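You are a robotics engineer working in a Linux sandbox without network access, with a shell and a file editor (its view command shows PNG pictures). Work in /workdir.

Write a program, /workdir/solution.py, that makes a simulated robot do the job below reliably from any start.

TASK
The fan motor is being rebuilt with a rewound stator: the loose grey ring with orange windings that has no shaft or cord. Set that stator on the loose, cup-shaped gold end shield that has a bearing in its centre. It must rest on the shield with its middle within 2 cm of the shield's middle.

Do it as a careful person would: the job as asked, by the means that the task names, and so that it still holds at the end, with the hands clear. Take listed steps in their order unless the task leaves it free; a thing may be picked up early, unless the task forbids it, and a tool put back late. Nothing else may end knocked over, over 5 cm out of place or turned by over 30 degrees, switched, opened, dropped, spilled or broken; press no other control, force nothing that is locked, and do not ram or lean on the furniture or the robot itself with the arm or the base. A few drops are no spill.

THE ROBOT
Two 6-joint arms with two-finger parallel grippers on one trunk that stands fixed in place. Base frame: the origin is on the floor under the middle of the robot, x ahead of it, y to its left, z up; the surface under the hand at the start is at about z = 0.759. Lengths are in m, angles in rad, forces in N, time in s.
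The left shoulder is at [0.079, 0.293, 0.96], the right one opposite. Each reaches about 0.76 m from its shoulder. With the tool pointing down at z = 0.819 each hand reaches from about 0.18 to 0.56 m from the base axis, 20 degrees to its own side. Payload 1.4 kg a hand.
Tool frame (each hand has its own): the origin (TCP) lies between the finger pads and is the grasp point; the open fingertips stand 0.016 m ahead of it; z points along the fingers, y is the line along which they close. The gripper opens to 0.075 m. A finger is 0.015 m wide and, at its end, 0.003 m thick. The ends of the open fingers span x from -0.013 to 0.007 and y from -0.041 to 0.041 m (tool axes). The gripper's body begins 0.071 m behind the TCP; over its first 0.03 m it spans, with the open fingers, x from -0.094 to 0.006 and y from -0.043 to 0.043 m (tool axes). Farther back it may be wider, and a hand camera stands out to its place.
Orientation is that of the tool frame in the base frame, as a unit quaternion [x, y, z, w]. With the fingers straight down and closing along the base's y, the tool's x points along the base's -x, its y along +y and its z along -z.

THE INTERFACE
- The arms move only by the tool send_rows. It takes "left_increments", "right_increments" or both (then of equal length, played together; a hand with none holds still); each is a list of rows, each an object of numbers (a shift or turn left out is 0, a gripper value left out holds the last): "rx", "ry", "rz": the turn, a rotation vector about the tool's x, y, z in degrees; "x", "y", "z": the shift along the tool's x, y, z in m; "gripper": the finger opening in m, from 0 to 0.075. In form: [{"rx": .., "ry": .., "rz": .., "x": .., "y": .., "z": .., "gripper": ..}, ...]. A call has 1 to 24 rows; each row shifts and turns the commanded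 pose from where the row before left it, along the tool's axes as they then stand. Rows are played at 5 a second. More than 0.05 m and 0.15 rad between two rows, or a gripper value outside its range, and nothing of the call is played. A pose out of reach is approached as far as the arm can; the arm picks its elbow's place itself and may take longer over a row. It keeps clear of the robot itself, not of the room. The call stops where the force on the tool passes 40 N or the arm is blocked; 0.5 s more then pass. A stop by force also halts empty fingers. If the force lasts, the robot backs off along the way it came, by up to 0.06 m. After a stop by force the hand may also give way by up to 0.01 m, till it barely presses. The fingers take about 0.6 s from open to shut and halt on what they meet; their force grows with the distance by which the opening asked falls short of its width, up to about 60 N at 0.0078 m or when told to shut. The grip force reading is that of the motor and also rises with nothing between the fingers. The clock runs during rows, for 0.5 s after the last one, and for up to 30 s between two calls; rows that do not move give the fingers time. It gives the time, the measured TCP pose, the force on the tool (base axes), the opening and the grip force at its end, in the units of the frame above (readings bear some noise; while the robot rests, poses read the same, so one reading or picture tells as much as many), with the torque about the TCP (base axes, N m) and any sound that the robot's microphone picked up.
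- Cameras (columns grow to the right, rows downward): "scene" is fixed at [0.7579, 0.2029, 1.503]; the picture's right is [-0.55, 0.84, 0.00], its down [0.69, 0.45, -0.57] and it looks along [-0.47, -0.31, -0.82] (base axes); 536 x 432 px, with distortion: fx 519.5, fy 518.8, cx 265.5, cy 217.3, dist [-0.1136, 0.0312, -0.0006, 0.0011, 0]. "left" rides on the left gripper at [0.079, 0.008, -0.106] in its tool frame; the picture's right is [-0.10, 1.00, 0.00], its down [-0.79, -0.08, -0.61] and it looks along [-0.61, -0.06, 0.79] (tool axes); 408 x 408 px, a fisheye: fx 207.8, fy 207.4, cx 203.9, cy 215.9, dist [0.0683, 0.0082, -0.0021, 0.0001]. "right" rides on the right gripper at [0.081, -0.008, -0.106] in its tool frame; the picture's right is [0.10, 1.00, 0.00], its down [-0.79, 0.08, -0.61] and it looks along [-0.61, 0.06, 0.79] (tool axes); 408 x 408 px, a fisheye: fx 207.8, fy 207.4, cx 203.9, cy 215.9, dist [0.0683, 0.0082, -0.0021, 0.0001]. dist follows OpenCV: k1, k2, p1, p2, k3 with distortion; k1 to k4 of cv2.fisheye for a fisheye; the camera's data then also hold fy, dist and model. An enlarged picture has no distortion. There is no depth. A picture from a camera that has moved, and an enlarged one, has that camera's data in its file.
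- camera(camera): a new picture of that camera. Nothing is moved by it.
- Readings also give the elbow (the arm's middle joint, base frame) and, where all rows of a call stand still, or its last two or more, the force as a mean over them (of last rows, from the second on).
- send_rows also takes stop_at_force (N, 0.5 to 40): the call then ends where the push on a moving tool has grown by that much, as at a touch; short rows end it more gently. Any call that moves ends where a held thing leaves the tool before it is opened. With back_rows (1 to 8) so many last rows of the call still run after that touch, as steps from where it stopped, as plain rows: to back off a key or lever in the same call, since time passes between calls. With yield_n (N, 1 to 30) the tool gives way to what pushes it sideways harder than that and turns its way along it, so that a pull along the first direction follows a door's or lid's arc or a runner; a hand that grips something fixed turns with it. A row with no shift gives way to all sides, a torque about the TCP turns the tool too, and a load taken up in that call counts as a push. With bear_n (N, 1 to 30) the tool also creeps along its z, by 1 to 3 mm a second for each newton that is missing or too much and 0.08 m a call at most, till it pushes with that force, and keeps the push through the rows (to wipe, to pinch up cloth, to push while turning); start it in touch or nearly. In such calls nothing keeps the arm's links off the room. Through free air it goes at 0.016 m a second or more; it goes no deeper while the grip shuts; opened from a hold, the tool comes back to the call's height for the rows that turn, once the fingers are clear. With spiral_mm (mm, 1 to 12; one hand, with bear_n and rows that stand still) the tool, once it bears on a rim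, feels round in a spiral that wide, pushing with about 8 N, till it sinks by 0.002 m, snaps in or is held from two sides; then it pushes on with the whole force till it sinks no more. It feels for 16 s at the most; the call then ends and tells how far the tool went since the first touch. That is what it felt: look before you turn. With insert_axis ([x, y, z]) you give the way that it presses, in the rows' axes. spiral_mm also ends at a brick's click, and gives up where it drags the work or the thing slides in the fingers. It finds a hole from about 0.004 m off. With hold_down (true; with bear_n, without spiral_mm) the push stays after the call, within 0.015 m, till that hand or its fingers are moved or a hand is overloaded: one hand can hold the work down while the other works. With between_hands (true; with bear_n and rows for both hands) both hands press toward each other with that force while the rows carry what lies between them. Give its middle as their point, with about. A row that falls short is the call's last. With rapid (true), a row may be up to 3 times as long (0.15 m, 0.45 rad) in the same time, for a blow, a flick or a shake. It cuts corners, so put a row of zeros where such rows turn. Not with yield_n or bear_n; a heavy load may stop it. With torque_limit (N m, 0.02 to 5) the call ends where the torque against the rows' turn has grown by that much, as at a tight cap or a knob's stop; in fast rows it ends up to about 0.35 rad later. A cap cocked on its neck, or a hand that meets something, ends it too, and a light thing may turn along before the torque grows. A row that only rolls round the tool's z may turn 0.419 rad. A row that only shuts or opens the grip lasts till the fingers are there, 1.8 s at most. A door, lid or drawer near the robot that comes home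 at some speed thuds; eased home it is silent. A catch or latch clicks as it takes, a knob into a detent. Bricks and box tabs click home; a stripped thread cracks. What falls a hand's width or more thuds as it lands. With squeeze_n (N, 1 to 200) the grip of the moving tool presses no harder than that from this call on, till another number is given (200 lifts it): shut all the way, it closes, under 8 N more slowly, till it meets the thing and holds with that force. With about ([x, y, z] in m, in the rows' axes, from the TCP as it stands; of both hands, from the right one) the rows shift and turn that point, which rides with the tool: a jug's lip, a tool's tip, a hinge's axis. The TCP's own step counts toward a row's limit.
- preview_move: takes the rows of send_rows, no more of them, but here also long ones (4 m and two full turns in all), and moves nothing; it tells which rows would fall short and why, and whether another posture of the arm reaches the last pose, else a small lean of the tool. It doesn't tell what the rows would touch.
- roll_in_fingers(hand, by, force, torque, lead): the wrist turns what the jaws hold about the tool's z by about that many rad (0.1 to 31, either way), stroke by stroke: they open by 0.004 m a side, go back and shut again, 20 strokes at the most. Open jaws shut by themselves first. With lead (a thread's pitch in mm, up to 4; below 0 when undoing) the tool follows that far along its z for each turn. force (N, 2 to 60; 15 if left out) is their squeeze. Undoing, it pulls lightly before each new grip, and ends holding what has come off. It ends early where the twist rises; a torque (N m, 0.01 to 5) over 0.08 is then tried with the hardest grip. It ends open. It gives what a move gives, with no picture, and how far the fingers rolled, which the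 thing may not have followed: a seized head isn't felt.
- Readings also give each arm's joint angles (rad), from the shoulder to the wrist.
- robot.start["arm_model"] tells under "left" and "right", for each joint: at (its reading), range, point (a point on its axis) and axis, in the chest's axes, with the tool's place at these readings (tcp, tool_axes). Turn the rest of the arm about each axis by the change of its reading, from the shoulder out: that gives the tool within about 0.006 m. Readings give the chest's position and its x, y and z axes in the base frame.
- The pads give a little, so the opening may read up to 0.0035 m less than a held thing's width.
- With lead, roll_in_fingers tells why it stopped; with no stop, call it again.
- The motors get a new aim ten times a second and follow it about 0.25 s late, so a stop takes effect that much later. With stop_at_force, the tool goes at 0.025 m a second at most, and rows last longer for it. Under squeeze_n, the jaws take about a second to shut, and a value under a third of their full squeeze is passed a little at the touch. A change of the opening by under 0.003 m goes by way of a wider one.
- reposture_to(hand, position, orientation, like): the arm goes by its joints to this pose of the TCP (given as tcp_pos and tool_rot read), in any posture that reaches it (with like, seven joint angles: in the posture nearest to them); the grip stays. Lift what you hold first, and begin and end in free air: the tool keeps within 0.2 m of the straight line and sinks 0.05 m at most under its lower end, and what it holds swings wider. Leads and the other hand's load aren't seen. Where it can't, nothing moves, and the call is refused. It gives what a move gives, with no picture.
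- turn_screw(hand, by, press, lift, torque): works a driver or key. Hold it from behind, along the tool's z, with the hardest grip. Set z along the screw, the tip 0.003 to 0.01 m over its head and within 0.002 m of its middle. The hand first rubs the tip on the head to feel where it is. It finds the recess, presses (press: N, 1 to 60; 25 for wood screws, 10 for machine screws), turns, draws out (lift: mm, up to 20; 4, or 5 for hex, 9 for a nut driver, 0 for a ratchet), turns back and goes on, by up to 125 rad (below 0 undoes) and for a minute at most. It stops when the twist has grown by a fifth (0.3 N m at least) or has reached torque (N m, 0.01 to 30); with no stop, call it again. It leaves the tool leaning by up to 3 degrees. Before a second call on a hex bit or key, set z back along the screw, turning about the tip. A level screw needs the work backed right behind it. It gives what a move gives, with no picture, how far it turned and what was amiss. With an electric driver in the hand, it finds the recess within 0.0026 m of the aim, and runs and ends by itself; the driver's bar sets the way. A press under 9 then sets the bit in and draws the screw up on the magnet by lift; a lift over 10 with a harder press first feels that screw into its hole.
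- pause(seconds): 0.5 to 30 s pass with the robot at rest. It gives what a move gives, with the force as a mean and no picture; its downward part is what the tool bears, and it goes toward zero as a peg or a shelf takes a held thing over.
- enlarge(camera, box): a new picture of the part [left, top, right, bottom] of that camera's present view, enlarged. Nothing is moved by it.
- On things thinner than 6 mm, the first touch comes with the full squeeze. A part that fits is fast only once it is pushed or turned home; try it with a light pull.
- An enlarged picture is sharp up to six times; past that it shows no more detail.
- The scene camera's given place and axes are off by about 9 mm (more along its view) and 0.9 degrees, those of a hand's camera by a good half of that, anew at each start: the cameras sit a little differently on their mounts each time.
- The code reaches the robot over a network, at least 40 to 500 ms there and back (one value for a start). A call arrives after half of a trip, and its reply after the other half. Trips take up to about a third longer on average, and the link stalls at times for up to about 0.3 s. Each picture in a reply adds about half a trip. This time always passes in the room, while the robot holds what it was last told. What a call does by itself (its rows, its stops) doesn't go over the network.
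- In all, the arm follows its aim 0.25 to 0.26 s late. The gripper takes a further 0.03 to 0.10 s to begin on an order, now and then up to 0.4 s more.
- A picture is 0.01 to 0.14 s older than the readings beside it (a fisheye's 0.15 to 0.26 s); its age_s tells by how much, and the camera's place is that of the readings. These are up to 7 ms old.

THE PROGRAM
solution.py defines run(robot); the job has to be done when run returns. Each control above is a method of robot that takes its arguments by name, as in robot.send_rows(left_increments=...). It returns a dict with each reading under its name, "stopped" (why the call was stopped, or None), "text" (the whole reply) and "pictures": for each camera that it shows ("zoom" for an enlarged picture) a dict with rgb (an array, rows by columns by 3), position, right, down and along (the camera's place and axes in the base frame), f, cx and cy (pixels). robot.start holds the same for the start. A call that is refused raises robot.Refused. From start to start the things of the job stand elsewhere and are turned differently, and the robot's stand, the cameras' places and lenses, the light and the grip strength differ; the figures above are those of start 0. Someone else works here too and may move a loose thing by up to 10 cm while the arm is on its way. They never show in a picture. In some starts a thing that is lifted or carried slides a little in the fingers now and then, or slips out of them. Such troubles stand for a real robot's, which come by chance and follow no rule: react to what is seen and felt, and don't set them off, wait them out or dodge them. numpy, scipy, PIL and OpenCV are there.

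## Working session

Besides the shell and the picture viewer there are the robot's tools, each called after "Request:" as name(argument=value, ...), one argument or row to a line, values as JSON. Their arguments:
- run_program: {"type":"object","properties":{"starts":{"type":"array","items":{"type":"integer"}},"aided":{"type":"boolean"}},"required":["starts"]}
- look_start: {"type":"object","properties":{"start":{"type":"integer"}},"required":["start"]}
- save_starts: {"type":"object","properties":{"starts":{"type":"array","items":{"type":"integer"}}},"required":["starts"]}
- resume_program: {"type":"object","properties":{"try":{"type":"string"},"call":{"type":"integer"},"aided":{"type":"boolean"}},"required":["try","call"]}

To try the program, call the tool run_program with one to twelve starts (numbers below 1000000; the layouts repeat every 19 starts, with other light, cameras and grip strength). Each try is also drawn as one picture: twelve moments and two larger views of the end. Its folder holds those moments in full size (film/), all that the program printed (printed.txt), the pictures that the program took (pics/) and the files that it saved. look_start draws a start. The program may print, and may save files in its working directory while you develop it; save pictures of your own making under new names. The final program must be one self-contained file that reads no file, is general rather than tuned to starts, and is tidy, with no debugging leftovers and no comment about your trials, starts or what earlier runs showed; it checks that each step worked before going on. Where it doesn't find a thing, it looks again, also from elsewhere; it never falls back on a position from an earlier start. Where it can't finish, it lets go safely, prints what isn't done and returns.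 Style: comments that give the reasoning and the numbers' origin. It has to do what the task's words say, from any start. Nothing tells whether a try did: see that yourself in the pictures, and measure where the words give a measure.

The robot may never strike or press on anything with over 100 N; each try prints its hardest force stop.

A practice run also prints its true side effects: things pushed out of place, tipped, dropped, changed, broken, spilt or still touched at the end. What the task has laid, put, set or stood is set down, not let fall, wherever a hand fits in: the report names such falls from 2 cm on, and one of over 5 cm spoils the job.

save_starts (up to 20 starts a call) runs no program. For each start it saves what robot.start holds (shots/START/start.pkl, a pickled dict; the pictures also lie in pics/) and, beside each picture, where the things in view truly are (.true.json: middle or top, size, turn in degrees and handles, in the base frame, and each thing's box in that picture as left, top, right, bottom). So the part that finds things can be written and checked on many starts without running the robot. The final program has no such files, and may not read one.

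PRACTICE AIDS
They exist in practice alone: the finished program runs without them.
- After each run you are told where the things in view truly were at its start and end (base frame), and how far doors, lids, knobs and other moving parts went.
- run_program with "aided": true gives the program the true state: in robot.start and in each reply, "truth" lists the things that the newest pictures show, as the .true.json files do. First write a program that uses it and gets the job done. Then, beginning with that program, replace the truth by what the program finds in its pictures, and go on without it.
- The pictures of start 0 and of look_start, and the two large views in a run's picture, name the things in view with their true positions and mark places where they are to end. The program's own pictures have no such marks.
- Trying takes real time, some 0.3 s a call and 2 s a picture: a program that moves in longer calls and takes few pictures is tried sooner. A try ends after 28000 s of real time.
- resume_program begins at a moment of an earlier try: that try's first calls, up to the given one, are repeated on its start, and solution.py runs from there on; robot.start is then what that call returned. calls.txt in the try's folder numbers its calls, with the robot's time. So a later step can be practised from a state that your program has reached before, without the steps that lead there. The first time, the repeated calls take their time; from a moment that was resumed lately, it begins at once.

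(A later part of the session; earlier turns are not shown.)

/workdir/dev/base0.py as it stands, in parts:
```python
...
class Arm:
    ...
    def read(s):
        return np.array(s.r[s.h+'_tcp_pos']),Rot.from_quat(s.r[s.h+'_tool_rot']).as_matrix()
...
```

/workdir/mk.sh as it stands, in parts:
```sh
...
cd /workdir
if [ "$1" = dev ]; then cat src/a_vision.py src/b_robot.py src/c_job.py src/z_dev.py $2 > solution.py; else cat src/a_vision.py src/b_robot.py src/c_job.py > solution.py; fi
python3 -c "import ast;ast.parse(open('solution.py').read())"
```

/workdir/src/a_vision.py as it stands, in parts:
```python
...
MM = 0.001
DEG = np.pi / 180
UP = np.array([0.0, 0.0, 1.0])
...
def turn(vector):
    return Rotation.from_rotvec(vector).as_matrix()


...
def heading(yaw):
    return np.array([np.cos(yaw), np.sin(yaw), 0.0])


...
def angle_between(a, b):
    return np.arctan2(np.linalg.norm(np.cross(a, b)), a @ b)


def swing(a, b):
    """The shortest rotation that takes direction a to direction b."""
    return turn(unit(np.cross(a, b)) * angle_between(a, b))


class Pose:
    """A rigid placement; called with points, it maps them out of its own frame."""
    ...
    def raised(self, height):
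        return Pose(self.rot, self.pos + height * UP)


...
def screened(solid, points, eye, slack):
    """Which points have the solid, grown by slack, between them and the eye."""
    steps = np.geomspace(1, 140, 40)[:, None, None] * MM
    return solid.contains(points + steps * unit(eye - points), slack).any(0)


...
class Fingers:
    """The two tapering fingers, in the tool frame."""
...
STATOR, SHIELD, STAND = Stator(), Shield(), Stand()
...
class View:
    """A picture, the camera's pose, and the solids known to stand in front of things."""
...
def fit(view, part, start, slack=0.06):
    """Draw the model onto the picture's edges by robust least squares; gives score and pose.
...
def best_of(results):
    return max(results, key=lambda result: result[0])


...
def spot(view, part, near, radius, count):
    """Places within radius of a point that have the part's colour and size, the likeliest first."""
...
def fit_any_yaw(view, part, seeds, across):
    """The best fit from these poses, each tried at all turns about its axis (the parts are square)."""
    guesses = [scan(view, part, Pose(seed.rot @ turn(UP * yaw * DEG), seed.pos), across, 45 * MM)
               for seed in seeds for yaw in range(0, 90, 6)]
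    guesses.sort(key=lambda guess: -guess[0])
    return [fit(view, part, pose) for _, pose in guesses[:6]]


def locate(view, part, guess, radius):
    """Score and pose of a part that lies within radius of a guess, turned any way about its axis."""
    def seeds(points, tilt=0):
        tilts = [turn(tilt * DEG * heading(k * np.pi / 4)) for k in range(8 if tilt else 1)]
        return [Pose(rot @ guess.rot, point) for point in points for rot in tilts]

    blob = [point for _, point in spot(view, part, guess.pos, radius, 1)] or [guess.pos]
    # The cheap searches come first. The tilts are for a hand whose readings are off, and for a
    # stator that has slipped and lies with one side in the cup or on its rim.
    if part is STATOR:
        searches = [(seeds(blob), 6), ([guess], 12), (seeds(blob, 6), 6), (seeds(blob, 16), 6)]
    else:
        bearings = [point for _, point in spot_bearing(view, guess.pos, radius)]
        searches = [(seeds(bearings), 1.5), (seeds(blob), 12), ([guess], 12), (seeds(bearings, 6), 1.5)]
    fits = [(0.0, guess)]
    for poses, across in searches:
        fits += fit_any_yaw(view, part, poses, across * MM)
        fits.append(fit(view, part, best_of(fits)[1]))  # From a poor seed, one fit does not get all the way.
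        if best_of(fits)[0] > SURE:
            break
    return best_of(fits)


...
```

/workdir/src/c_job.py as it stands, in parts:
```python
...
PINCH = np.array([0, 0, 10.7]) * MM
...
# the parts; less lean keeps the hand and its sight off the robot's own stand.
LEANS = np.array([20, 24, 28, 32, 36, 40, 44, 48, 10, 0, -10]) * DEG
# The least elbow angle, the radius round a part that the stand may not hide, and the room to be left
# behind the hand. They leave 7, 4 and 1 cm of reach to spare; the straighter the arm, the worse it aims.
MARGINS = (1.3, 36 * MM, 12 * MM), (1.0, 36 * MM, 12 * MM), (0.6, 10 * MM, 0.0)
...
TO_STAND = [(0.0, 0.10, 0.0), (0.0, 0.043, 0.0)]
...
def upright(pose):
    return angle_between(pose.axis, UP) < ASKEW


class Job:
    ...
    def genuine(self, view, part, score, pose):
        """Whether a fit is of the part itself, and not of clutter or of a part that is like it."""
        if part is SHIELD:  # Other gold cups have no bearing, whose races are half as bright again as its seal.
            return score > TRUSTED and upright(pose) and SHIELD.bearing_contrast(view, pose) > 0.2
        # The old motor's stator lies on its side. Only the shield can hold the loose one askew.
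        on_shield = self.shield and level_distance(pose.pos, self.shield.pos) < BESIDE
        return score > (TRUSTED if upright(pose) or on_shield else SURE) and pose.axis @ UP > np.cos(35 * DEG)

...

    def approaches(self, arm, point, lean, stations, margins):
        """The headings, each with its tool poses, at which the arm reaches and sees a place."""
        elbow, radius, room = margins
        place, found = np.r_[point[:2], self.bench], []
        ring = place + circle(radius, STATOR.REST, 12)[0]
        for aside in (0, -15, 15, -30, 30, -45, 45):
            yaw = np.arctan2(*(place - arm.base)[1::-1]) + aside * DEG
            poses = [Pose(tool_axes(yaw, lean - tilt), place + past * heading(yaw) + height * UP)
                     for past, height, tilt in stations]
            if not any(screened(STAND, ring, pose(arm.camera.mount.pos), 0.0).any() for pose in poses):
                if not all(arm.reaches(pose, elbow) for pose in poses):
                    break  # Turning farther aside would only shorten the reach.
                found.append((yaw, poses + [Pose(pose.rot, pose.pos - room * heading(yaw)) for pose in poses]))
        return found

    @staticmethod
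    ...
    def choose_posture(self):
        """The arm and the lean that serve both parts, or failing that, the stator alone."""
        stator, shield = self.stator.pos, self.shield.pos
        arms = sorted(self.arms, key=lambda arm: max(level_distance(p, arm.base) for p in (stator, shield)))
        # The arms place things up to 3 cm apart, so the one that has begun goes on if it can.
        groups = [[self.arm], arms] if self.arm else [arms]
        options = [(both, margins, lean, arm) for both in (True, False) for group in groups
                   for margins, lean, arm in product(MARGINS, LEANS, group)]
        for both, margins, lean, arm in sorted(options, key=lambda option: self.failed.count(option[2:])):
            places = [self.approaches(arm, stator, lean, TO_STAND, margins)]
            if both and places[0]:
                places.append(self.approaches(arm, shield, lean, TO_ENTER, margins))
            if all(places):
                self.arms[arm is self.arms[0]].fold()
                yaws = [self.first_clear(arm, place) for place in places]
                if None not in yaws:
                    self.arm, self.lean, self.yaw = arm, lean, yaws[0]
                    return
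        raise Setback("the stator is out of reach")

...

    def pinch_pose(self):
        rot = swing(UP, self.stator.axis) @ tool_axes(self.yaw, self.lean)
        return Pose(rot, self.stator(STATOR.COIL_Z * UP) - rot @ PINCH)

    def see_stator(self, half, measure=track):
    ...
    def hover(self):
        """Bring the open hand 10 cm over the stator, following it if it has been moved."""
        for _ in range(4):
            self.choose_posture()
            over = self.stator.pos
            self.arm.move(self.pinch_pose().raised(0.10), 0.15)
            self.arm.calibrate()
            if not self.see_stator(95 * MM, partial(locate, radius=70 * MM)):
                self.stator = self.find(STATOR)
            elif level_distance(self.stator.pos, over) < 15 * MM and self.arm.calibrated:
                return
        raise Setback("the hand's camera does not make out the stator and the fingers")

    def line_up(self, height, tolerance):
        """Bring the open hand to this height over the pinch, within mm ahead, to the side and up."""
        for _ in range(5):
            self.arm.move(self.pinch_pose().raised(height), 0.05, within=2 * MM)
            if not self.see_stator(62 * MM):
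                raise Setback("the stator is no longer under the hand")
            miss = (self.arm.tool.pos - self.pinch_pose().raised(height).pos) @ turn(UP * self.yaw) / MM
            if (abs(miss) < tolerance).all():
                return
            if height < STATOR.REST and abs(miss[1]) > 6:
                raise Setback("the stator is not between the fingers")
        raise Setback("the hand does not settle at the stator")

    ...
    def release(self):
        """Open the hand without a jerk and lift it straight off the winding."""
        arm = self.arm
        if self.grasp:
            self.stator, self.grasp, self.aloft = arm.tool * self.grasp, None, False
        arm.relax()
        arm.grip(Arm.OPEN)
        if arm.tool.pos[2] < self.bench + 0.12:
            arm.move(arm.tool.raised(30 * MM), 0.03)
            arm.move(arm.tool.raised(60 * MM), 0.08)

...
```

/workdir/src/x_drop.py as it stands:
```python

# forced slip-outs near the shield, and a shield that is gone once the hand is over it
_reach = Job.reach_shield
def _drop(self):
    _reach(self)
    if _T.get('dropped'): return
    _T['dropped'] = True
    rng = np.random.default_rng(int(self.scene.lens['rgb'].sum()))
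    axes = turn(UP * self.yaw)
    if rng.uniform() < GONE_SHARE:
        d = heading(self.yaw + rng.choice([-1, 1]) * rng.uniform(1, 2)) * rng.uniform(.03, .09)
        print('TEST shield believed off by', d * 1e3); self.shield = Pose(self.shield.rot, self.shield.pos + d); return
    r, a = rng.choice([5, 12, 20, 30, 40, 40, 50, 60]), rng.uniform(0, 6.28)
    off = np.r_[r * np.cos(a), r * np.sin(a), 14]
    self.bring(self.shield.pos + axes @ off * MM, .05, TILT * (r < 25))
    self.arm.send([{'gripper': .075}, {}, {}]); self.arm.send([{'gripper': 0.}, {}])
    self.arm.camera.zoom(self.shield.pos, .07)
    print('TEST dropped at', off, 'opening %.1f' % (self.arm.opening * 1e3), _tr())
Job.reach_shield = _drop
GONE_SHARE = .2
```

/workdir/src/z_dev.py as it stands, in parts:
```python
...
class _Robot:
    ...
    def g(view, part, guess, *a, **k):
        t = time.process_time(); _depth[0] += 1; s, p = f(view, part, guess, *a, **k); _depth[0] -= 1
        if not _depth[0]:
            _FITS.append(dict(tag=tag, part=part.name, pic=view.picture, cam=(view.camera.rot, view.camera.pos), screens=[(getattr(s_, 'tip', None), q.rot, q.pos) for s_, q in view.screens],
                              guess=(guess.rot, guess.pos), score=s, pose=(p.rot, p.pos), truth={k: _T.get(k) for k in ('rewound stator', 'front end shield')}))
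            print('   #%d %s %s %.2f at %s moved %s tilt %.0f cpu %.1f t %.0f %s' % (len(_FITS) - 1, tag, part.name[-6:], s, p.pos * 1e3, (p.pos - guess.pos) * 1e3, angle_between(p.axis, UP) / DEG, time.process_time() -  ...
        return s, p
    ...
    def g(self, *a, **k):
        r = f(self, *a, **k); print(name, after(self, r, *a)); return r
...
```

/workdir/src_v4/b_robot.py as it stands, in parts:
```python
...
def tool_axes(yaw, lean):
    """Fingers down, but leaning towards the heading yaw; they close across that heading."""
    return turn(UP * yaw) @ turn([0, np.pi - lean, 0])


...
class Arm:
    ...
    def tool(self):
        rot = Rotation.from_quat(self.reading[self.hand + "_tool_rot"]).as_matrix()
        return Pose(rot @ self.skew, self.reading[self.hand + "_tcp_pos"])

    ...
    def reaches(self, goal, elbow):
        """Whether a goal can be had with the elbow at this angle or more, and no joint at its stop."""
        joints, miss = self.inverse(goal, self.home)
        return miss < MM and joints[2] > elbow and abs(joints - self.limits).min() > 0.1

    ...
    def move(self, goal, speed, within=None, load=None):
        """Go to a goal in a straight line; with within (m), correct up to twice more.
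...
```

```bash
cd /workdir; grep -v '^step_to' runs/032_start1108/log.txt | cut -c1-230 | sed -n 14,75p; grep -c preview runs/032_start1108/calls.txt
```

```text
   #8 track stator 0.73 at [ 374.1 -423.1  817.5] moved [ 0. -0.  0.] tilt 0 cpu 0.1 t 34 T [ 373. -422.  819.] 0 [ 270. -202.]
see_held off [-0.   0.  -0.2] turned 0.1 opening 63.1
heading_for -1
   #9 track stator 0.74 at [ 319.7 -301.1  816.6] moved [-1.   0.  -0.9] tilt 2 cpu 0.1 t 38 T [ 318. -301.  819.] 2 [ 270. -202.]
see_held off [1.6 0.  0.2] turned 1.5 opening 62.6
heading_for 30
   #10 track stator 0.69 at [ 297.6 -164.4  818.9] moved [ 0.2  0.  -0.3] tilt 1 cpu 0.1 t 42 T [ 296. -166.  820.] 1 [ 270. -202.]
see_held off [1.5 0.  0.6] turned 1.4 opening 62.6
   #11 locate shield 0.75 at [ 270.5 -199.4  782.5] moved [  6.5 -16.9  -0.5] tilt 1 cpu 0.7 t 42 T [ 296. -166.  820.] 1 [ 270. -202.]
TEST dropped at [-16.5  57.7  14. ] opening 0.1 T [ 218. -165.  794.] 28 [ 270. -202.]
Setback: the stator is not in the fingers.
set_down [ 267.5 -202.8  797.3]
   #12 locate stator 0.40 at [ 220.1 -160.4  776.1] moved [ 3.1 -4.4 -5.9] tilt 20 cpu 8.3 t 61 T [ 218. -165.  794.] 28 [ 270. -202.]
   #13 locate stator 0.39 at [ 222.7 -144.5  785.4] moved [8.7 2.5 3.4] tilt 21 cpu 4.4 t 61 T [ 218. -165.  794.] 28 [ 270. -202.]
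   #14 locate stator 0.34 at [ 508.6 -202.7  777.7] moved [12.6 -4.7 -4.3] tilt 5 cpu 4.8 t 75 T [ 218. -165.  794.] 28 [ 270. -202.]
   #15 locate stator 0.40 at [ 788.1 -310.2  760.6] moved [ 28.1 -10.2 -21.4] tilt 14 cpu 4.6 t 81 T [ 218. -165.  794.] 28 [ 270. -202.]
   #16 locate stator 0.36 at [746.3 147.1 803.4] moved [-34.7 -11.9  21.4] tilt 18 cpu 3.5 t 87 T [ 218. -165.  794.] 28 [ 270. -202.]
   #17 locate stator 0.44 at [ 219.7 -144.7  782.2] moved [ 5.7 -0.7  0.2] tilt 21 cpu 4.2 t 92 T [ 218. -165.  794.] 28 [ 270. -202.]
   #18 locate stator 0.44 at [ 280.5 -183.4  775.7] moved [ 0.5 -3.4 -6.3] tilt 1 cpu 5.1 t 92 T [ 218. -165.  794.] 28 [ 270. -202.]
   #19 locate stator 0.32 at [ 254.6 -157.6  796. ] moved [ -7.4 -34.6  14. ] tilt 7 cpu 4.2 t 92 T [ 218. -165.  794.] 28 [ 270. -202.]
   #20 locate stator 0.52 at [ 195.2 -191.4  815.2] moved [-27.8 -50.4  33.2] tilt 17 cpu 5.4 t 111 T [ 218. -165.  794.] 28 [ 270. -202.]
Setback: the stator is out of reach.
   #21 locate stator 0.42 at [ 219.1 -144.6  781.3] moved [ 5.1 -0.6 -0.7] tilt 21 cpu 3.2 t 122 T [ 218. -165.  794.] 28 [ 270. -202.]
   #22 locate stator 0.42 at [ 280.2 -183.2  775.6] moved [ 0.2 -3.2 -6.4] tilt 2 cpu 3.8 t 122 T [ 218. -165.  794.] 28 [ 270. -202.]
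   #23 locate stator 0.20 at [ 454.8 -519.6  780.8] moved [ 3.8 -3.6 -1.2] tilt 16 cpu 4.4 t 122 T [ 218. -165.  794.] 28 [ 270. -202.]
   #24 locate stator 0.00 at [-191.  126.  782.] moved [0. 0. 0.] tilt 0 cpu 1.0 t 122 T [ 218. -165.  794.] 28 [ 270. -202.]
   #25 locate stator 0.42 at [ 218.6 -144.5  780.6] moved [ 4.6 -0.5 -1.4] tilt 21 cpu 3.2 t 122 T [ 218. -165.  794.] 28 [ 270. -202.]
   #26 locate stator 0.42 at [ 280.2 -183.2  775.6] moved [ 0.2 -3.2 -6.4] tilt 1 cpu 4.6 t 122 T [ 218. -165.  794.] 28 [ 270. -202.]
   #27 locate stator 0.20 at [ 454.4 -515.7  781.3] moved [ 3.4  0.3 -0.7] tilt 16 cpu 4.9 t 122 T [ 218. -165.  794.] 28 [ 270. -202.]
   #28 locate stator 0.35 at [143.6 -45.  764.2] moved [-22.4  18.  -17.8] tilt 1 cpu 2.7 t 122 T [ 218. -165.  794.] 28 [ 270. -202.]
   #29 locate stator 0.52 at [ 195.1 -188.9  815. ] moved [-24.9 -50.9  33. ] tilt 17 cpu 4.6 t 166 T [ 218. -165.  794.] 28 [ 270. -202.]
Setback: the stator is out of reach.
   #30 locate stator 0.42 at [ 218.6 -144.5  780.5] moved [ 4.6 -0.5 -1.5] tilt 21 cpu 3.5 t 177 T [ 218. -165.  794.] 28 [ 270. -202.]
   #31 locate stator 0.41 at [ 280.  -183.2  775.3] moved [ 0.  -3.2 -6.7] tilt 2 cpu 5.3 t 177 T [ 218. -165.  794.] 28 [ 270. -202.]
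   #32 locate stator 0.20 at [ 471.8 -502.9  827.1] moved [20.8 13.1 45.1] tilt 16 cpu 5.3 t 177 T [ 218. -165.  794.] 28 [ 270. -202.]
   #33 locate stator 0.00 at [-164.  123.  782.] moved [0. 0. 0.] tilt 0 cpu 0.9 t 177 T [ 218. -165.  794.] 28 [ 270. -202.]
   #34 locate stator 0.36 at [ 232.2 -150.5  801.3] moved [18.2 -6.5 19.3] tilt 17 cpu 3.6 t 177 T [ 218. -165.  794.] 28 [ 270. -202.]
   #35 locate stator 0.41 at [ 280.1 -183.2  775.5] moved [ 0.1 -3.2 -6.5] tilt 2 cpu 3.9 t 177 T [ 218. -165.  794.] 28 [ 270. -202.]
   #36 locate stator 0.21 at [ 433.5 -532.4  730.4] moved [-23.5 -19.4 -51.6] tilt 17 cpu 3.6 t 177 T [ 218. -165.  794.] 28 [ 270. -202.]
   #37 locate stator 0.51 at [ 195.3 -189.3  814.4] moved [-24.7 -51.3  32.4] tilt 17 cpu 4.5 t 219 T [ 218. -165.  794.] 28 [ 270. -202.]
Setback: the stator is out of reach.
   #38 locate stator 0.36 at [ 205.8 -139.1  755.9] moved [ -8.2   4.9 -26.1] tilt 4 cpu 2.9 t 229 T [ 218. -165.  794.] 28 [ 270. -202.]
   #39 locate stator 0.42 at [ 280.1 -183.1  775.5] moved [ 0.1 -3.1 -6.5] tilt 2 cpu 4.7 t 229 T [ 218. -165.  794.] 28 [ 270. -202.]
   #40 locate stator 0.20 at [ 484.8 -485.9  826.2] moved [27.8 30.1 44.2] tilt 1 cpu 4.5 t 229 T [ 218. -165.  794.] 28 [ 270. -202.]
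   #41 locate stator 0.42 at [ 218.2 -144.4  780. ] moved [ 4.2 -0.4 -2. ] tilt 21 cpu 3.0 t 229 T [ 218. -165.  794.] 28 [ 270. -202.]
   #42 locate stator 0.33 at [ 229.4 -149.1  748.6] moved [-32.6   9.9 -33.4] tilt 6 cpu 3.4 t 229 T [ 218. -165.  794.] 28 [ 270. -202.]
   #43 locate stator 0.20 at [ 438.2 -533.7  736.2] moved [-12.8 -17.7 -45.8] tilt 16 cpu 4.7 t 229 T [ 218. -165.  794.] 28 [ 270. -202.]
   #44 locate stator 0.00 at [-170.  120.  782.] moved [0. 0. 0.] tilt 0 cpu 0.8 t 229 T [ 218. -165.  794.] 28 [ 270. -202.]
   #45 locate stator 0.52 at [ 195.7 -188.8  814.1] moved [-21.3 -50.8  32.1] tilt 18 cpu 4.8 t 269 T [ 218. -165.  794.] 28 [ 270. -202.]
Setback: the stator is out of reach.
   #46 locate stator 0.42 at [ 216.3 -144.5  776.6] moved [ 2.3 -0.5 -5.4] tilt 22 cpu 3.5 t 279 T [ 218. -165.  794.] 28 [ 270. -202.]
   #47 locate stator 0.42 at [ 280.1 -183.2  775.5] moved [ 0.1 -3.2 -6.5] tilt 2 cpu 4.6 t 279 T [ 218. -165.  794.] 28 [ 270. -202.]
   #48 locate stator 0.21 at [ 465.1 -506.3  808.1] moved [14.1  9.7 26.1] tilt 16 cpu 4.3 t 279 T [ 218. -165.  794.] 28 [ 270. -202.]
   #49 locate stator 0.42 at [ 218.5 -144.5  780.4] moved [ 4.5 -0.5 -1.6] tilt 21 cpu 3.5 t 279 T [ 218. -165.  794.] 28 [ 270. -202.]
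   #50 locate stator 0.42 at [ 280.2 -183.2  775.6] moved [ 0.2 -3.2 -6.4] tilt 1 cpu 4.2 t 279 T [ 218. -165.  794.] 28 [ 270. -202.]
   #51 locate stator 0.00 at [-158. -384.  782.] moved [0. 0. 0.] tilt 0 cpu 1.0 t 279 T [ 218. -165.  794.] 28 [ 270. -202.]
   #52 locate stator 0.21 at [ 437.6 -534.4  734.8] moved [-13.4 -18.4 -47.2] tilt 16 cpu 4.2 t 279 T [ 218. -165.  794.] 28 [ 270. -202.]
   #53 locate stator 0.52 at [ 195.  -190.   816.1] moved [-22.  -52.   34.1] tilt 17 cpu 5.5 t 320 T [ 218. -165.  794.] 28 [ 270. -202.]
Setback: the stator is out of reach.
   #54 locate stator 0.37 at [ 235.  -151.3  804.8] moved [21.  -7.3 22.8] tilt 19 cpu 4.0 t 331 T [ 218. -165.  794.] 28 [ 270. -202.]
   #55 locate stator 0.41 at [ 279.9 -183.1  775.1] moved [-0.1 -3.1 -6.9] tilt 1 cpu 4.0 t 331 T [ 218. -165.  794.] 28 [ 270. -202.]
   #56 locate stator 0.20 at [ 455.  -519.4  781.3] moved [ 4.  -3.4 -0.7] tilt 16 cpu 3.8 t 331 T [ 218. -165.  794.] 28 [ 270. -202.]
1918
```

View /workdir/runs/032_start1108/film.png

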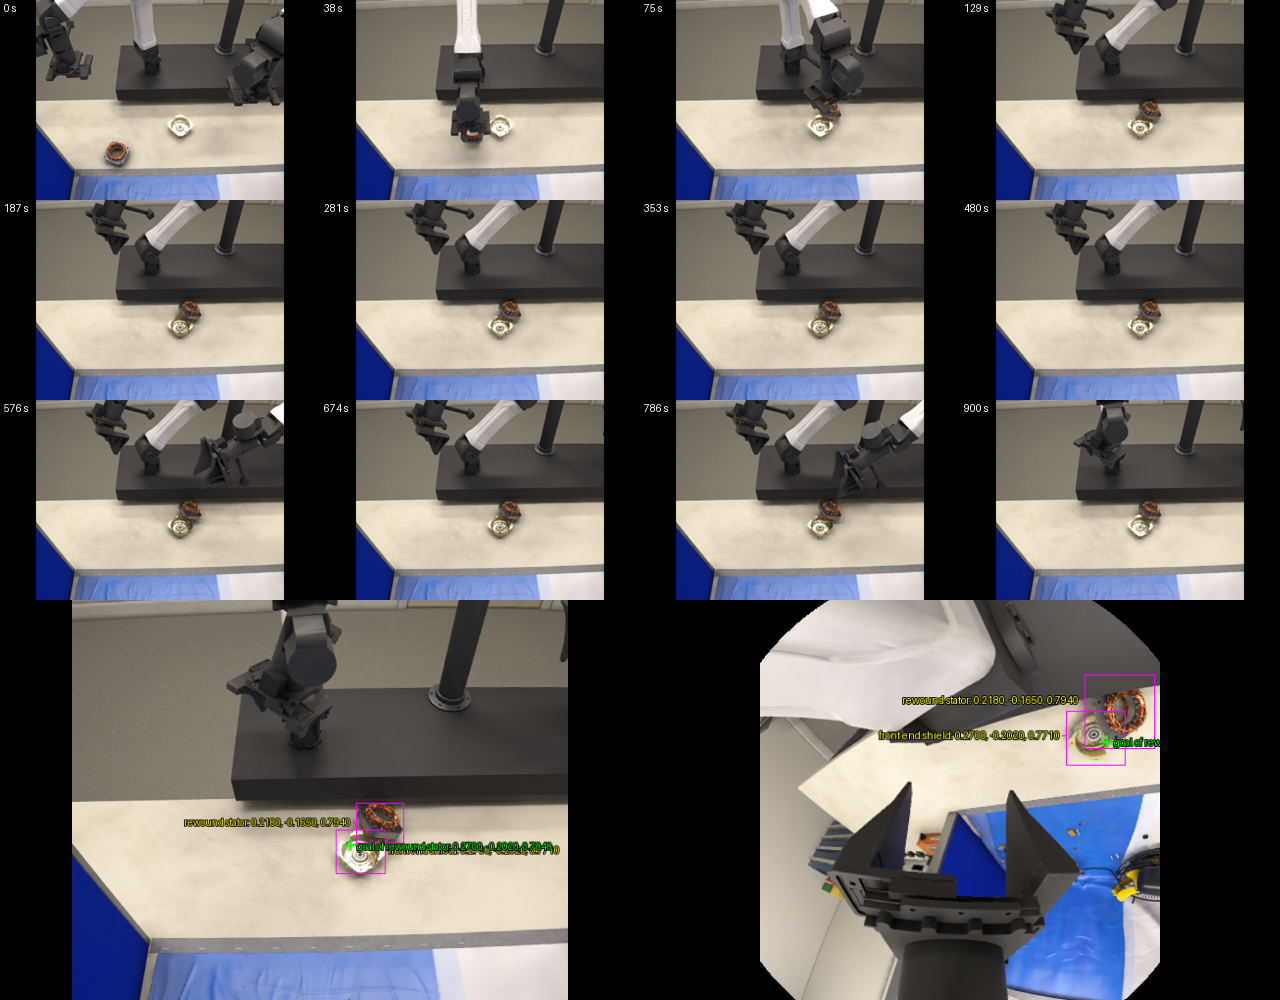

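```bash
cd /workdir; cat dev/u.py | head -40; cat > dev/e63.py <<'E'
import sys,pickle,time,numpy as np
exec(open('/workdir/src/a_vision.py').read())
np.set_printoptions(precision=1,suppress=True,linewidth=200)
def load(run):
    return pickle.load(open('/workdir/runs/%s/fits.pkl'%run,'rb'))
def view_of(f):
    sc=[]
    for tip,r,p in f['screens']:
        if tip is None: sc.append((STATOR,Pose(r,p)))
        else: sc.append((Fingers(2*tip[1]),Pose(r,p)))
    return View(f['pic'],Pose(*f['cam']),sc)
if __name__=='__main__':
  F=load('032_start1108')
  for i in (12,13,17,20,21,29,34,38):
    f=F[i]; v=view_of(f); g=Pose(*f['guess'])
    blob=[p for _,p in spot(v,STATOR,g.pos,.03,1)]
    out='%d old %.2f eye %s blob %s'%(i,f['score'],v.eye*1e3,blob[0]*1e3 if blob else None)
    for n in (8,12):
        t=time.process_time()
        rots=[turn(28*DEG*heading(k*2*np.pi/n)) for k in range(n)]
        seeds=[Pose(r,p+STATOR.COIL_Z*(UP-r@UP)) for p in blob or [g.pos] for r in rots]
        b=best_of(fit_any_yaw(v,STATOR,seeds,6*MM)); b=best_of([b,fit(v,STATOR,b[1])])
        out+=' | %.2f %s tilt %.0f %.1fs'%(b[0],b[1].pos*1e3,angle_between(b[1].axis,UP)/DEG,time.process_time()-t)
    print(out)
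E
python3 dev/e63.py
```

```text
import sys,pickle,json,glob,time; import numpy as np,cv2
np.set_printoptions(precision=1,suppress=True,linewidth=200)
exec(''.join(open('/workdir/src/'+f).read() for f in ('a_vision.py','b_robot.py','c_job.py')))
def load(f):
    p={k:(np.array(v) if isinstance(v,list) else v) for k,v in json.load(open(f+'.json')).items()}; p['rgb']=cv2.imread(f+'.png')[:,:,::-1].copy(); return p
def plain(p): return View(p,Pose(Rotation.from_matrix(np.array([p[k] for k in('right','down','along')]).T).as_matrix(),p['position']))
def view_of(F):
    return View(F['pic'],Pose(*F['cam']),[(STATOR if t is None else Fingers(2*t[1]),Pose(r,p)) for t,r,p in F['screens']])
def part_of(F): return STATOR if F['part']=='stator' else SHIELD
def draw(view,items,txt='',sz=400):
    k=sz/max(view.size); im=cv2.resize(view.picture['rgb'][:,:,::-1],None,fx=k,fy=k,interpolation=cv2.INTER_CUBIC)
    c=np.zeros((sz,sz,3),np.uint8); c[:im.shape[0],:im.shape[1]]=im[:sz,:sz]
    for part,pose in items:
        e=view.edges(part,pose)
        for (u,v),kk in zip(e[1],e[4]): cv2.circle(c,(int(((u+.5)*k-.5)*16),int(((v+.5)*k-.5)*16)),int(16*sz/500),[(0,255,0),(255,0,255),(0,0,255),(255,255,0)][kk],-1,cv2.LINE_AA,4)
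    cv2.putText(c,txt,(3,14),0,.45,(0,0,0),3);cv2.putText(c,txt,(3,14),0,.45,(0,255,255),1); return c
def sheet(ims,cols,f='/workdir/dev/a.png'):
    ims=list(ims)
    while len(ims)%cols: ims.append(ims[0]*0)
    cv2.imwrite(f,np.vstack([np.hstack(ims[i:i+cols]) for i in range(0,len(ims),cols)]))
12 old 0.40 eye [ 187.2 -259.7 1036.3] blob [ 217. -159.  782.] | 0.70 [ 220.6 -164.9  792.9] tilt 28 2.4s | 0.70 [ 220.6 -164.9  792.9] tilt 28 3.2s
13 old 0.39 eye [ 714.4 -267.2 1528.6] blob [ 215.5 -145.5  782. ] | 0.55 [ 232.1 -147.2  800.8] tilt 28 1.0s | 0.52 [ 235.8 -148.6  807.9] tilt 28 1.4s
17 old 0.44 eye [ 714.4 -267.2 1528.6] blob [ 215.5 -141.   782. ] | 0.77 [ 229.5 -146.2  796.1] tilt 28 0.9s | 0.76 [ 229.3 -146.2  795.9] tilt 28 1.2s
20 old 0.52 eye [  50.5 -551.  1056.6] blob [ 224.5 -138.   782. ] | 0.71 [ 215.4 -165.7  793.9] tilt 27 1.4s | 0.71 [ 213.6 -168.7  795.9] tilt 26 2.3s
21 old 0.42 eye [ 714.4 -267.2 1528.6] blob [ 215.5 -141.   782. ] | 0.77 [ 229.1 -146.1  795.5] tilt 28 1.3s | 0.77 [ 229.2 -146.1  795.6] tilt 28 1.3s
29 old 0.52 eye [  53.6 -549.4 1055.2] blob [ 224.5 -135.   782. ] | 0.72 [ 214.  -165.7  795.8] tilt 26 1.4s | 0.59 [ 213.9 -165.8  794.9] tilt 27 1.9s
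34 old 0.36 eye [ 714.4 -267.2 1528.6] blob [ 215.5 -141.   782. ] | 0.77 [ 229.4 -146.2  795.9] tilt 28 1.0s | 0.77 [ 229.2 -146.1  795.7] tilt 28 1.3s
38 old 0.36 eye [ 714.4 -267.2 1528.6] blob [ 215.5 -141.   782. ] | 0.78 [ 229.  -146.1  795.3] tilt 28 0.9s | 0.77 [ 229.2 -146.1  795.6] tilt 28 1.2s
```

```bash
cd /workdir; python3 - <<'E'
def sub(s,a,b):
    assert s.count(a)==1,(s.count(a),a); return s.replace(a,b)
p='src/a_vision.py'; s=open(p).read()
s=sub(s,'''        return [Pose(rot @ guess.rot, point) for point in points for rot in tilts]
''','''        mark = UP * (STATOR.COIL_Z if part is STATOR else SHIELD.BEARING_Z)  # What was spotted stays in place.
        return [Pose(rot @ guess.rot, point + mark - rot @ mark) for point in points for rot in tilts]
''')
s=sub(s,'''    # The cheap searches come first. The tilts are for a hand whose readings are off, and for a
    # stator that has slipped and lies with one side in the cup or on its rim.
''','''    # The cheap searches come first. The tilts are for a hand whose readings are off, and for a stator
    # that has slipped and lies with one side in the cup, or leans from the bench on the shield's edge.
''')
s=sub(s,"[(seeds(blob), 6), ([guess], 12), (seeds(blob, 6), 6), (seeds(blob, 16), 6)]","[(seeds(blob), 6), ([guess], 12)] + [(seeds(blob, tilt), 6) for tilt in (6, 17, 28, 39)]")
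open(p,'w').write(s)
p='src/c_job.py'; s=open(p).read()
s=sub(s,"pose.axis @ UP > np.cos(35 * DEG)","pose.axis @ UP > np.cos(50 * DEG)")
s=sub(s,'''    def approaches(self, arm, point, lean, stations, margins):
        """The headings, each with its tool poses, at which the arm reaches and sees a place."""
''','''    def approaches(self, arm, point, lean, stations, margins, axis=UP):
        """The headings, each with its tool poses, at which the arm reaches and sees a place along an axis."""
''')
s=sub(s,'''            poses = [Pose(tool_axes(yaw, lean - tilt), place + past * heading(yaw) + height * UP)
                     for past, height, tilt in stations]
            if not any(screened(STAND, ring, pose(arm.camera.mount.pos), 0.0).any() for pose in poses):
                if not all(arm.reaches(pose, elbow) for pose in poses):
                    break  # Turning farther aside would only shorten the reach.
                found.append((yaw, poses + [Pose(pose.rot, pose.pos - room * heading(yaw)) for pose in poses]))
        return found
''','''            poses = [Pose(swing(UP, axis) @ tool_axes(yaw, lean - tilt), place + past * heading(yaw) + height * axis)
                     for past, height, tilt in stations]
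            if any(angle_between(pose.axis, -UP) > FLATTEST
                   or screened(STAND, ring, pose(arm.camera.mount.pos), 0.0).any() for pose in poses):
                continue
            if not all(arm.reaches(pose, elbow) for pose in poses):
                break  # Turning farther aside would only shorten the reach.
            found.append((yaw, poses + [Pose(pose.rot, pose.pos - room * heading(yaw)) for pose in poses]))
        return found
''')
s=sub(s,'''        arms = sorted(self.arms, key''','''        axis = UP if upright(self.stator) else self.stator.axis
        arms = sorted(self.arms, key''')
s=sub(s,"places = [self.approaches(arm, stator, lean, TO_STAND, margins)]","places = [self.approaches(arm, stator, lean, TO_STAND, margins, axis)]")
s=sub(s,'''LEANS = np.array([20, 24, 28, 32, 36, 40, 44, 48, 10, 0, -10]) * DEG
''','''LEANS = np.array([20, 24, 28, 32, 36, 40, 44, 48, 10, 0, -10]) * DEG
FLATTEST = 56 * DEG  # With a leaning stator the hand may lie this flat; its camera is then 3 cm over the bench.
''')
s=sub(s,'''    def pinch_pose(self):
        rot = swing(UP, self.stator.axis) @ tool_axes(self.yaw, self.lean)
        return Pose(rot, self.stator(STATOR.COIL_Z * UP) - rot @ PINCH)
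''','''    def pinch_pose(self, height):
        """The tool's pose at this height over the pinch, along the stator's own axis."""
        rot = swing(UP, self.stator.axis) @ tool_axes(self.yaw, self.lean)
        return Pose(rot, self.stator((STATOR.COIL_Z + height) * UP) - rot @ PINCH)
''')
s=sub(s,"self.pinch_pose().raised(0.10)","self.pinch_pose(0.10)")
s=sub(s,"self.arm.move(self.pinch_pose().raised(height), 0.05","self.arm.move(self.pinch_pose(height), 0.05")
s=sub(s,'''            miss = (self.arm.tool.pos - self.pinch_pose().raised(height).pos) @ turn(UP * self.yaw) / MM
''','''            axes = swing(UP, self.stator.axis) @ turn(UP * self.yaw)
            miss = (self.arm.tool.pos - self.pinch_pose(height).pos) @ axes / MM
''')
s=sub(s,"            arm.move(arm.tool.raised(30 * MM), 0.03)\n","            arm.move(Pose(arm.tool.rot, arm.tool.pos + 30 * MM * self.stator.axis), 0.03)\n")
open(p,'w').write(s)
p='src/x_drop.py'; s=open(p).read()
s=sub(s,"rng.choice([5, 12, 20, 30, 40, 40, 50, 60])","rng.choice([38, 42, 46, 50, 55, 62])").replace("GONE_SHARE = .2","GONE_SHARE = 0")
open(p,'w').write(s)
E
./mk.sh dev src/x_drop.py; python3 -c "
import numpy as np
for d in (48,56,60): t=np.radians(d); print(d, 43-79*np.sin(t)+106*np.cos(t))"
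```

```text
48 55.21940306132483
56 36.78047953605086
60 27.583993101029364
```

Request:
run_program(
  starts=[1108,1121,1122,1125,1128,1130,1134,1136],
  aided=true,
)

```text
start 1108: the program ran to its end; ended at 329 s after 210 calls; force stops 0; side effects: none; picture: runs/033_start1108/film.png
truly, at the start (base frame, m): rewound stator middle [0.374, -0.421, 0.782], turned -112.0 degrees; front end shield middle [0.27, -0.202, 0.771], turned 132.0 degrees; long self-tapping screw middle [0.529, -0.24, 0.763], turned -154.0 degrees
truly, at the end (base frame, m): rewound stator middle [0.274, -0.201, 0.79], turned -65.0 degrees; front end shield middle [0.274, -0.202, 0.771], turned 130.0 degrees; long self-tapping screw middle [0.529, -0.24, 0.763], turned -154.0 degrees
truly, parts that move: rotor shaft turns from 0 (shut) to 360 (open) degrees: 0 at the start, 0 to 0 on the way, 0 at the end
choose_posture right lean 20 yaw -17
choose_posture right lean 20 yaw -21
TEST dropped at [ 7.  49.5 14. ] opening 0.0 T [ 239. -153.  795.] 33 [ 270. -202.]
Setback: the stator is not in the fingers.
choose_posture right lean -10 yaw 24
enter True
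Done: the stator rests in the end shield, 1 mm off its middle.

start 1121: the program ran to its end; ended at 162 s after 104 calls; force stops 0; side effects: none; picture: runs/033_start1121/film.png
truly, at the start (base frame, m): rewound stator middle [0.558, -0.098, 0.782], turned 14.0 degrees; front end shield middle [0.45, 0.059, 0.771], turned 143.0 degrees; worn bearing middle [0.52, 0.367, 0.763], turned -45.0 degrees; plain yoke clamp middle [0.629, 0.175, 0.763], turned 67.0 degrees; left front guard clip middle [0.464, 0.453, 0.838], turned to 90.0 degrees (shut 0.0, open 90.0); motor cover middle [0.55, 0.46, 0.865], turned 42.0 degrees
truly, at the end (base frame, m): rewound stator middle [0.454, 0.061, 0.79], turned 29.0 degrees; front end shield middle [0.453, 0.061, 0.771], turned 142.0 degrees; long self-tapping screw middle [0.58, 0.169, 0.763], turned -109.0 degrees; motor screw middle [0.617, 0.188, 0.763], turned 138.0 degrees; plain yoke clamp middle [0.629, 0.175, 0.763], turned 67.0 degrees; worn bearing middle [0.52, 0.367, 0.763], turned -45.0 degrees; left front guard clip middle [0.464, 0.453, 0.838], turned to 90.0 degrees (shut 0.0, open 90.0); green motor lead middle [0.792, 0.221, 0.768]; cross-head screwdriver middle [0.832, 0.164, 0.771], turned 88.0 degrees; steel-bushed yoke clamp middle [0.838, 0.056, 0.763], turned 5.0 degrees; motor cover middle [0.55, 0.46, 0.865], turned 42.0 degrees; rear end shield middle [0.769, 0.328, 0.797], turned -46.0 degrees; wound stator middle [0.791, 0.305, 0.797], turned -46.0 degrees; rotor shaft middle [0.794, 0.303, 0.797], turned to 0.0 degrees (shut 0.0, open 360.0); motor cowl middle [0.597, 0.464, 0.815], turned -50.0 degrees
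truly, parts that move: left front guard clip turns from 0 (shut) to 90 (open) degrees: 90 at the start, 90 to 90 on the way, 90 at the end; meter switch turns from 0 (shut) to 90 (open) degrees: 0 at the start, 0 to 0 on the way, 0 at the end; rotor shaft turns from 0 (shut) to 360 (open) degrees: 0 at the start, 0 to 0 on the way, 0 at the end; right front guard clip turns from 0 (shut) to 90 (open) degrees: 90 at the start, 90 to 90 on the way, 90 at the end
choose_posture right lean 44 yaw 23
TEST dropped at [ 2.9 49.9 14. ] opening 0.2 T [413. 101. 796.] 35 [451.  58.]
Setback: the stator is not in the fingers.
choose_posture right lean 40 yaw 48
enter True
Done: the stator rests in the end shield, 2 mm off its middle.

start 1122: the program ran to its end; ended at 179 s after 144 calls; force stops 0; side effects: none; picture: runs/033_start1122/film.png
truly, at the start (base frame, m): rewound stator middle [0.268, -0.387, 0.782], turned 124.0 degrees; front end shield middle [0.309, -0.171, 0.771], turned -149.0 degrees; plain yoke clamp middle [0.568, -0.271, 0.763], turned 22.0 degrees; motor screw middle [0.569, -0.253, 0.763], turned 93.0 degrees; left front guard clip middle [0.648, 0.042, 0.838], turned to 90.0 degrees (shut 0.0, open 90.0); worn bearing middle [0.627, -0.058, 0.763], turned -90.0 degrees
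truly, at the end (base frame, m): rewound stator middle [0.311, -0.167, 0.79], turned -161.0 degrees; front end shield middle [0.311, -0.168, 0.771], turned -146.0 degrees; long self-tapping screw middle [0.529, -0.24, 0.763], turned -154.0 degrees; motor screw middle [0.569, -0.253, 0.763], turned 93.0 degrees; plain yoke clamp middle [0.568, -0.271, 0.763], turned 22.0 degrees; worn bearing middle [0.627, -0.058, 0.763], turned -90.0 degrees; left front guard clip middle [0.648, 0.042, 0.838], turned to 90.0 degrees (shut 0.0, open 90.0); motor cover middle [0.714, -0.014, 0.865], turned -3.0 degrees
truly, parts that move: left front guard clip turns from 0 (shut) to 90 (open) degrees: 90 at the start, 90 to 90 on the way, 90 at the end; right front guard clip turns from 0 (shut) to 90 (open) degrees: 90 at the start, 90 to 90 on the way, 90 at the end; rotor shaft turns from 0 (shut) to 360 (open) degrees: 0 at the start, 0 to 0 on the way, 0 at the end
choose_posture right lean 20 yaw -18
choose_posture right lean 20 yaw -24
TEST dropped at [38.   0.3 14. ] opening 0.1 T [ 364. -157.  796.] 33 [ 308. -171.]
Setback: the stator is not in the fingers.
choose_posture right lean 32 yaw 26
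choose_posture right lean 32 yaw 26
enter True
Done: the stator rests in the end shield, 1 mm off its middle.

start 1125: the program ran to its end; ended at 148 s after 117 calls; force stops 0; side effects: none; picture: runs/033_start1125/film.png
truly, at the start (base frame, m): rewound stator middle [0.274, -0.399, 0.782], turned 143.0 degrees; front end shield middle [0.248, -0.113, 0.771], turned 42.0 degrees; plain yoke clamp middle [0.568, -0.271, 0.763], turned 22.0 degrees; left front guard clip middle [0.648, 0.042, 0.838], turned to 90.0 degrees (shut 0.0, open 90.0)
truly, at the end (base frame, m): rewound stator middle [0.251, -0.114, 0.79], turned -130.0 degrees; front end shield middle [0.25, -0.114, 0.771], turned 40.0 degrees; long self-tapping screw middle [0.529, -0.24, 0.763], turned -154.0 degrees; motor screw middle [0.569, -0.253, 0.763], turned 93.0 degrees; plain yoke clamp middle [0.568, -0.271, 0.763], turned 22.0 degrees
truly, parts that move: left front guard clip turns from 0 (shut) to 90 (open) degrees: 90 at the start, 90 to 90 on the way, 90 at the end; meter switch turns from 0 (shut) to 90 (open) degrees: 0 at the start, 0 to 0 on the way, 0 at the end
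choose_posture right lean 20 yaw -24
TEST dropped at [ 49.8 -23.3  14. ] opening 0.0 T [305. -98. 795.] 32 [ 248. -113.]
Setback: the stator is not in the fingers.
choose_posture right lean 20 yaw 41
enter True
Done: the stator rests in the end shield, 0 mm off its middle.

start 1128: the program ran to its end; ended at 255 s after 205 calls; force stops 0; side effects: front shield was pushed out of place; picture: runs/033_start1128/film.png
truly, at the start (base frame, m): rewound stator middle [0.215, -0.377, 0.782], turned 171.0 degrees; front end shield middle [0.259, -0.176, 0.771], turned -155.0 degrees; plain yoke clamp middle [0.568, -0.271, 0.763], turned 22.0 degrees
truly, at the end (base frame, m): rewound stator middle [0.308, -0.152, 0.79], turned -162.0 degrees; front end shield middle [0.308, -0.152, 0.771], turned -156.0 degrees; motor screw middle [0.569, -0.253, 0.763], turned 93.0 degrees; plain yoke clamp middle [0.568, -0.271, 0.763], turned 22.0 degrees
choose_posture right lean 0 yaw -27
choose_posture right lean -10 yaw -24
TEST dropped at [-23.2  44.3  14. ] opening 0.1 T [ 221. -135.  794.] 27 [ 259. -176.]
Setback: the stator is not in the fingers.
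choose_posture right lean 0 yaw 44
enter False in lower
enter True
Done: the stator rests in the end shield, 1 mm off its middle.

start 1130: the program ran to its end; ended at 132 s after 136 calls; force stops 0; side effects: none; picture: runs/033_start1130/film.png
truly, at the start (base frame, m): rewound stator middle [0.231, -0.455, 0.782], turned 165.0 degrees; front end shield middle [0.363, -0.173, 0.771], turned -5.0 degrees; long self-tapping screw middle [0.529, -0.241, 0.763], turned -154.0 degrees; plain yoke clamp middle [0.568, -0.271, 0.763], turned 22.0 degrees; motor screw middle [0.569, -0.253, 0.763], turned 93.0 degrees; worn bearing middle [0.627, -0.058, 0.763], turned -90.0 degrees; steel-bushed yoke clamp middle [0.632, -0.504, 0.763], turned -40.0 degrees; cross-head screwdriver middle [0.705, -0.422, 0.771], turned 43.0 degrees
truly, at the end (base frame, m): rewound stator middle [0.367, -0.173, 0.79], turned -109.0 degrees; front end shield middle [0.366, -0.173, 0.771], turned -4.0 degrees; long self-tapping screw middle [0.529, -0.241, 0.763], turned -154.0 degrees; motor screw middle [0.569, -0.253, 0.763], turned 93.0 degrees; plain yoke clamp middle [0.568, -0.271, 0.763], turned 22.0 degrees; worn bearing middle [0.627, -0.058, 0.763], turned -90.0 degrees; left front guard clip middle [0.648, 0.042, 0.838], turned to 90.0 degrees (shut 0.0, open 90.0); motor cover middle [0.714, -0.014, 0.865], turned -3.0 degrees; motor screw middle [0.734, -0.128, 0.763], turned 103.0 degrees; right front guard clip middle [0.754, -0.128, 0.815], turned to 90.0 degrees (shut 0.0, open 90.0); motor screw middle [0.744, -0.146, 0.763], turned -67.0 degrees; green motor lead middle [0.716, -0.354, 0.768]; motor cowl middle [0.75, -0.045, 0.815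], turned -95.0 degrees; cross-head screwdriver middle [0.705, -0.422, 0.771], turned 43.0 degrees; rear end shield middle [0.776, -0.262, 0.797], turned -91.0 degrees; wound stator middle [0.774, -0.294, 0.797], turned -91.0 degrees
truly, parts that move: meter switch turns from 0 (shut) to 90 (open) degrees: 0 at the start, 0 to 0 on the way, 0 at the end; right front guard clip turns from 0 (shut) to 90 (open) degrees: 90 at the start, 90 to 90 on the way, 90 at the end; left front guard clip turns from 0 (shut) to 90 (open) degrees: 90 at the start, 90 to 90 on the way, 90 at the end; rotor shaft turns from 0 (shut) to 360 (open) degrees: 0 at the start, 0 to 0 on the way, 0 at the end
choose_posture right lean 10 yaw -74
choose_posture right lean 20 yaw -60
TEST dropped at [ 37.8 -49.1  14. ] opening 0.1 T [ 423. -204.  794.] 27 [ 363. -173.]
Setback: the stator is not in the fingers.
choose_posture right lean 24 yaw 16
enter True
Done: the stator rests in the end shield, 1 mm off its middle.

start 1134: the program ran to its end; ended at 5440 s after 1562 calls; force stops 2, the hardest at 53 N; side effects: none; picture: runs/033_start1134/film.png
truly, at the start (base frame, m): rewound stator middle [0.456, -0.07, 0.782], turned -48.0 degrees; front end shield middle [0.414, 0.11, 0.771], turned -16.0 degrees; long self-tapping screw middle [0.58, 0.169, 0.763], turned -109.0 degrees; left front guard clip middle [0.464, 0.453, 0.838], turned to 90.0 degrees (shut 0.0, open 90.0); worn bearing middle [0.52, 0.367, 0.763], turned -45.0 degrees; motor screw middle [0.617, 0.188, 0.763], turned 138.0 degrees; plain yoke clamp middle [0.629, 0.175, 0.763], turned 67.0 degrees; motor cover middle [0.55, 0.46, 0.865], turned 42.0 degrees
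truly, at the end (base frame, m): rewound stator middle [0.51, 0.06, 0.797], turned 176.0 degrees; front end shield middle [0.414, 0.109, 0.771], turned -16.0 degrees; left front guard clip middle [0.464, 0.453, 0.838], turned to 90.0 degrees (shut 0.0, open 90.0); motor cover middle [0.55, 0.46, 0.865], turned 42.0 degrees; worn bearing middle [0.52, 0.367, 0.763], turned -45.0 degrees
truly, parts that move: left front guard clip turns from 0 (shut) to 90 (open) degrees: 90 at the start, 90 to 90 on the way, 90 at the end; rotor shaft turns from 0 (shut) to 360 (open) degrees: 0 at the start, 0 to 0 on the way, 0 at the end; right front guard clip turns from 0 (shut) to 90 (open) degrees: 90 at the start, 90 to 90 on the way, 90 at the end; press ram slides from 0 (shut) to 44 (open) mm: -0 at the start, -0 to -0 on the way, -0 at the end; press lever turns from 0 (shut) to 115 (open) degrees: -0 at the start, -0 to -0 on the way, -0 at the end
dropped at [41.4 -6.9 14. ] opening 0.0 T [510.  60. 797.] 123 [414. 109.]
Setback: the stator is not in the fingers.
choose_posture left lean 36 yaw -32
choose_posture left lean 36 yaw -29
choose_posture left lean 36 yaw -30
Setback: the stator is out of reach.
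choose_posture left lean 40 yaw -29
choose_posture left lean 40 yaw -29
choose_posture left lean 40 yaw -33
choose_posture left lean 40 yaw -33
Setback: the hand's camera does not make out the stator and the fingers.
choose_posture left lean 40 yaw -30
choose_posture left lean 40 yaw -29
choose_posture left lean 40 yaw -29
Setback: the stator is nowhere to be seen.
choose_posture left lean 40 yaw -29
choose_posture left lean 40 yaw -32
choose_posture left lean 40 yaw -29
choose_posture left lean 40 yaw -33
Setback: the hand's camera does not make out the stator and the fingers.
choose_posture left lean 40 yaw -33
choose_posture left lean 40 yaw -32
choose_posture left lean 40 yaw -30
choose_posture left lean 40 yaw -33
Setback: the hand's camera does not make out the stator and the fingers.
choose_posture left lean 40 yaw -33
Setback: the stator is nowhere to be seen.
choose_posture left lean 40 yaw -29
choose_posture left lean 40 yaw -32
choose_posture left lean 40 yaw -33
choose_posture left lean 40 yaw -33
Setback: the stator is nowhere to be seen.
choose_posture left lean 40 yaw -29
choose_posture left lean 40 yaw -30
choose_posture left lean 40 yaw -30
choose_posture left lean 40 yaw -33
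Setback: the hand's camera does not make out the stator and the fingers.
choose_posture left lean 40 yaw -30
choose_posture left lean 40 yaw -30
choose_posture left lean 40 yaw -29
choose_posture left lean 20 yaw 48
Setback: the hand's camera does not make out the stator and the fingers.
choose_posture left lean 40 yaw -33
Setback: the left arm did not get through (stopped in row 11 (left hand): the force on the tool passed its limit at 53 N (the readings are from after the stop); the commanded pose is now the measured one).
choose_posture left lean 32 yaw -30
Setback: the left arm did not get through (stopped in row 6 (left hand): the force on the tool passed its limit at 49 N (the readings are from after the stop); the commanded pose is now the measured one).
Not done: the stator is not seated on the end shield, as the left arm did not get through (stopped in row 6 (left hand): the force on the tool passed its limit at 49 N (the readings are from after the stop); the commanded pose is now the measured one).

start 1136: the program ran to its end; ended at 132 s after 108 calls; force stops 0; side effects: none; picture: runs/033_start1136/film.png
truly, at the start (base frame, m): rewound stator middle [0.561, -0.097, 0.782], turned 175.0 degrees; front end shield middle [0.439, -0.056, 0.771], turned 83.0 degrees; long self-tapping screw middle [0.58, 0.169, 0.763], turned -109.0 degrees; plain yoke clamp middle [0.629, 0.175, 0.763], turned 67.0 degrees; worn bearing middle [0.52, 0.367, 0.763], turned -45.0 degrees
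truly, at the end (base frame, m): rewound stator middle [0.44, -0.057, 0.79], turned -142.0 degrees; front end shield middle [0.439, -0.056, 0.771], turned 83.0 degrees; long self-tapping screw middle [0.58, 0.169, 0.763], turned -109.0 degrees; plain yoke clamp middle [0.629, 0.175, 0.763], turned 67.0 degrees; left front guard clip middle [0.464, 0.453, 0.838], turned to 90.0 degrees (shut 0.0, open 90.0)
truly, parts that move: left front guard clip turns from 0 (shut) to 90 (open) degrees: 90 at the start, 90 to 90 on the way, 90 at the end; meter switch turns from 0 (shut) to 90 (open) degrees: 0 at the start, 0 to 0 on the way, 0 at the end
choose_posture right lean 36 yaw 22
TEST dropped at [-33.2 -18.5  14. ] opening 0.0 T [407. -94. 796.] 36 [439. -56.]
Setback: the stator is not in the fingers.
choose_posture right lean 24 yaw 1
enter True
Done: the stator rests in the end shield, 0 mm off its middle.
```

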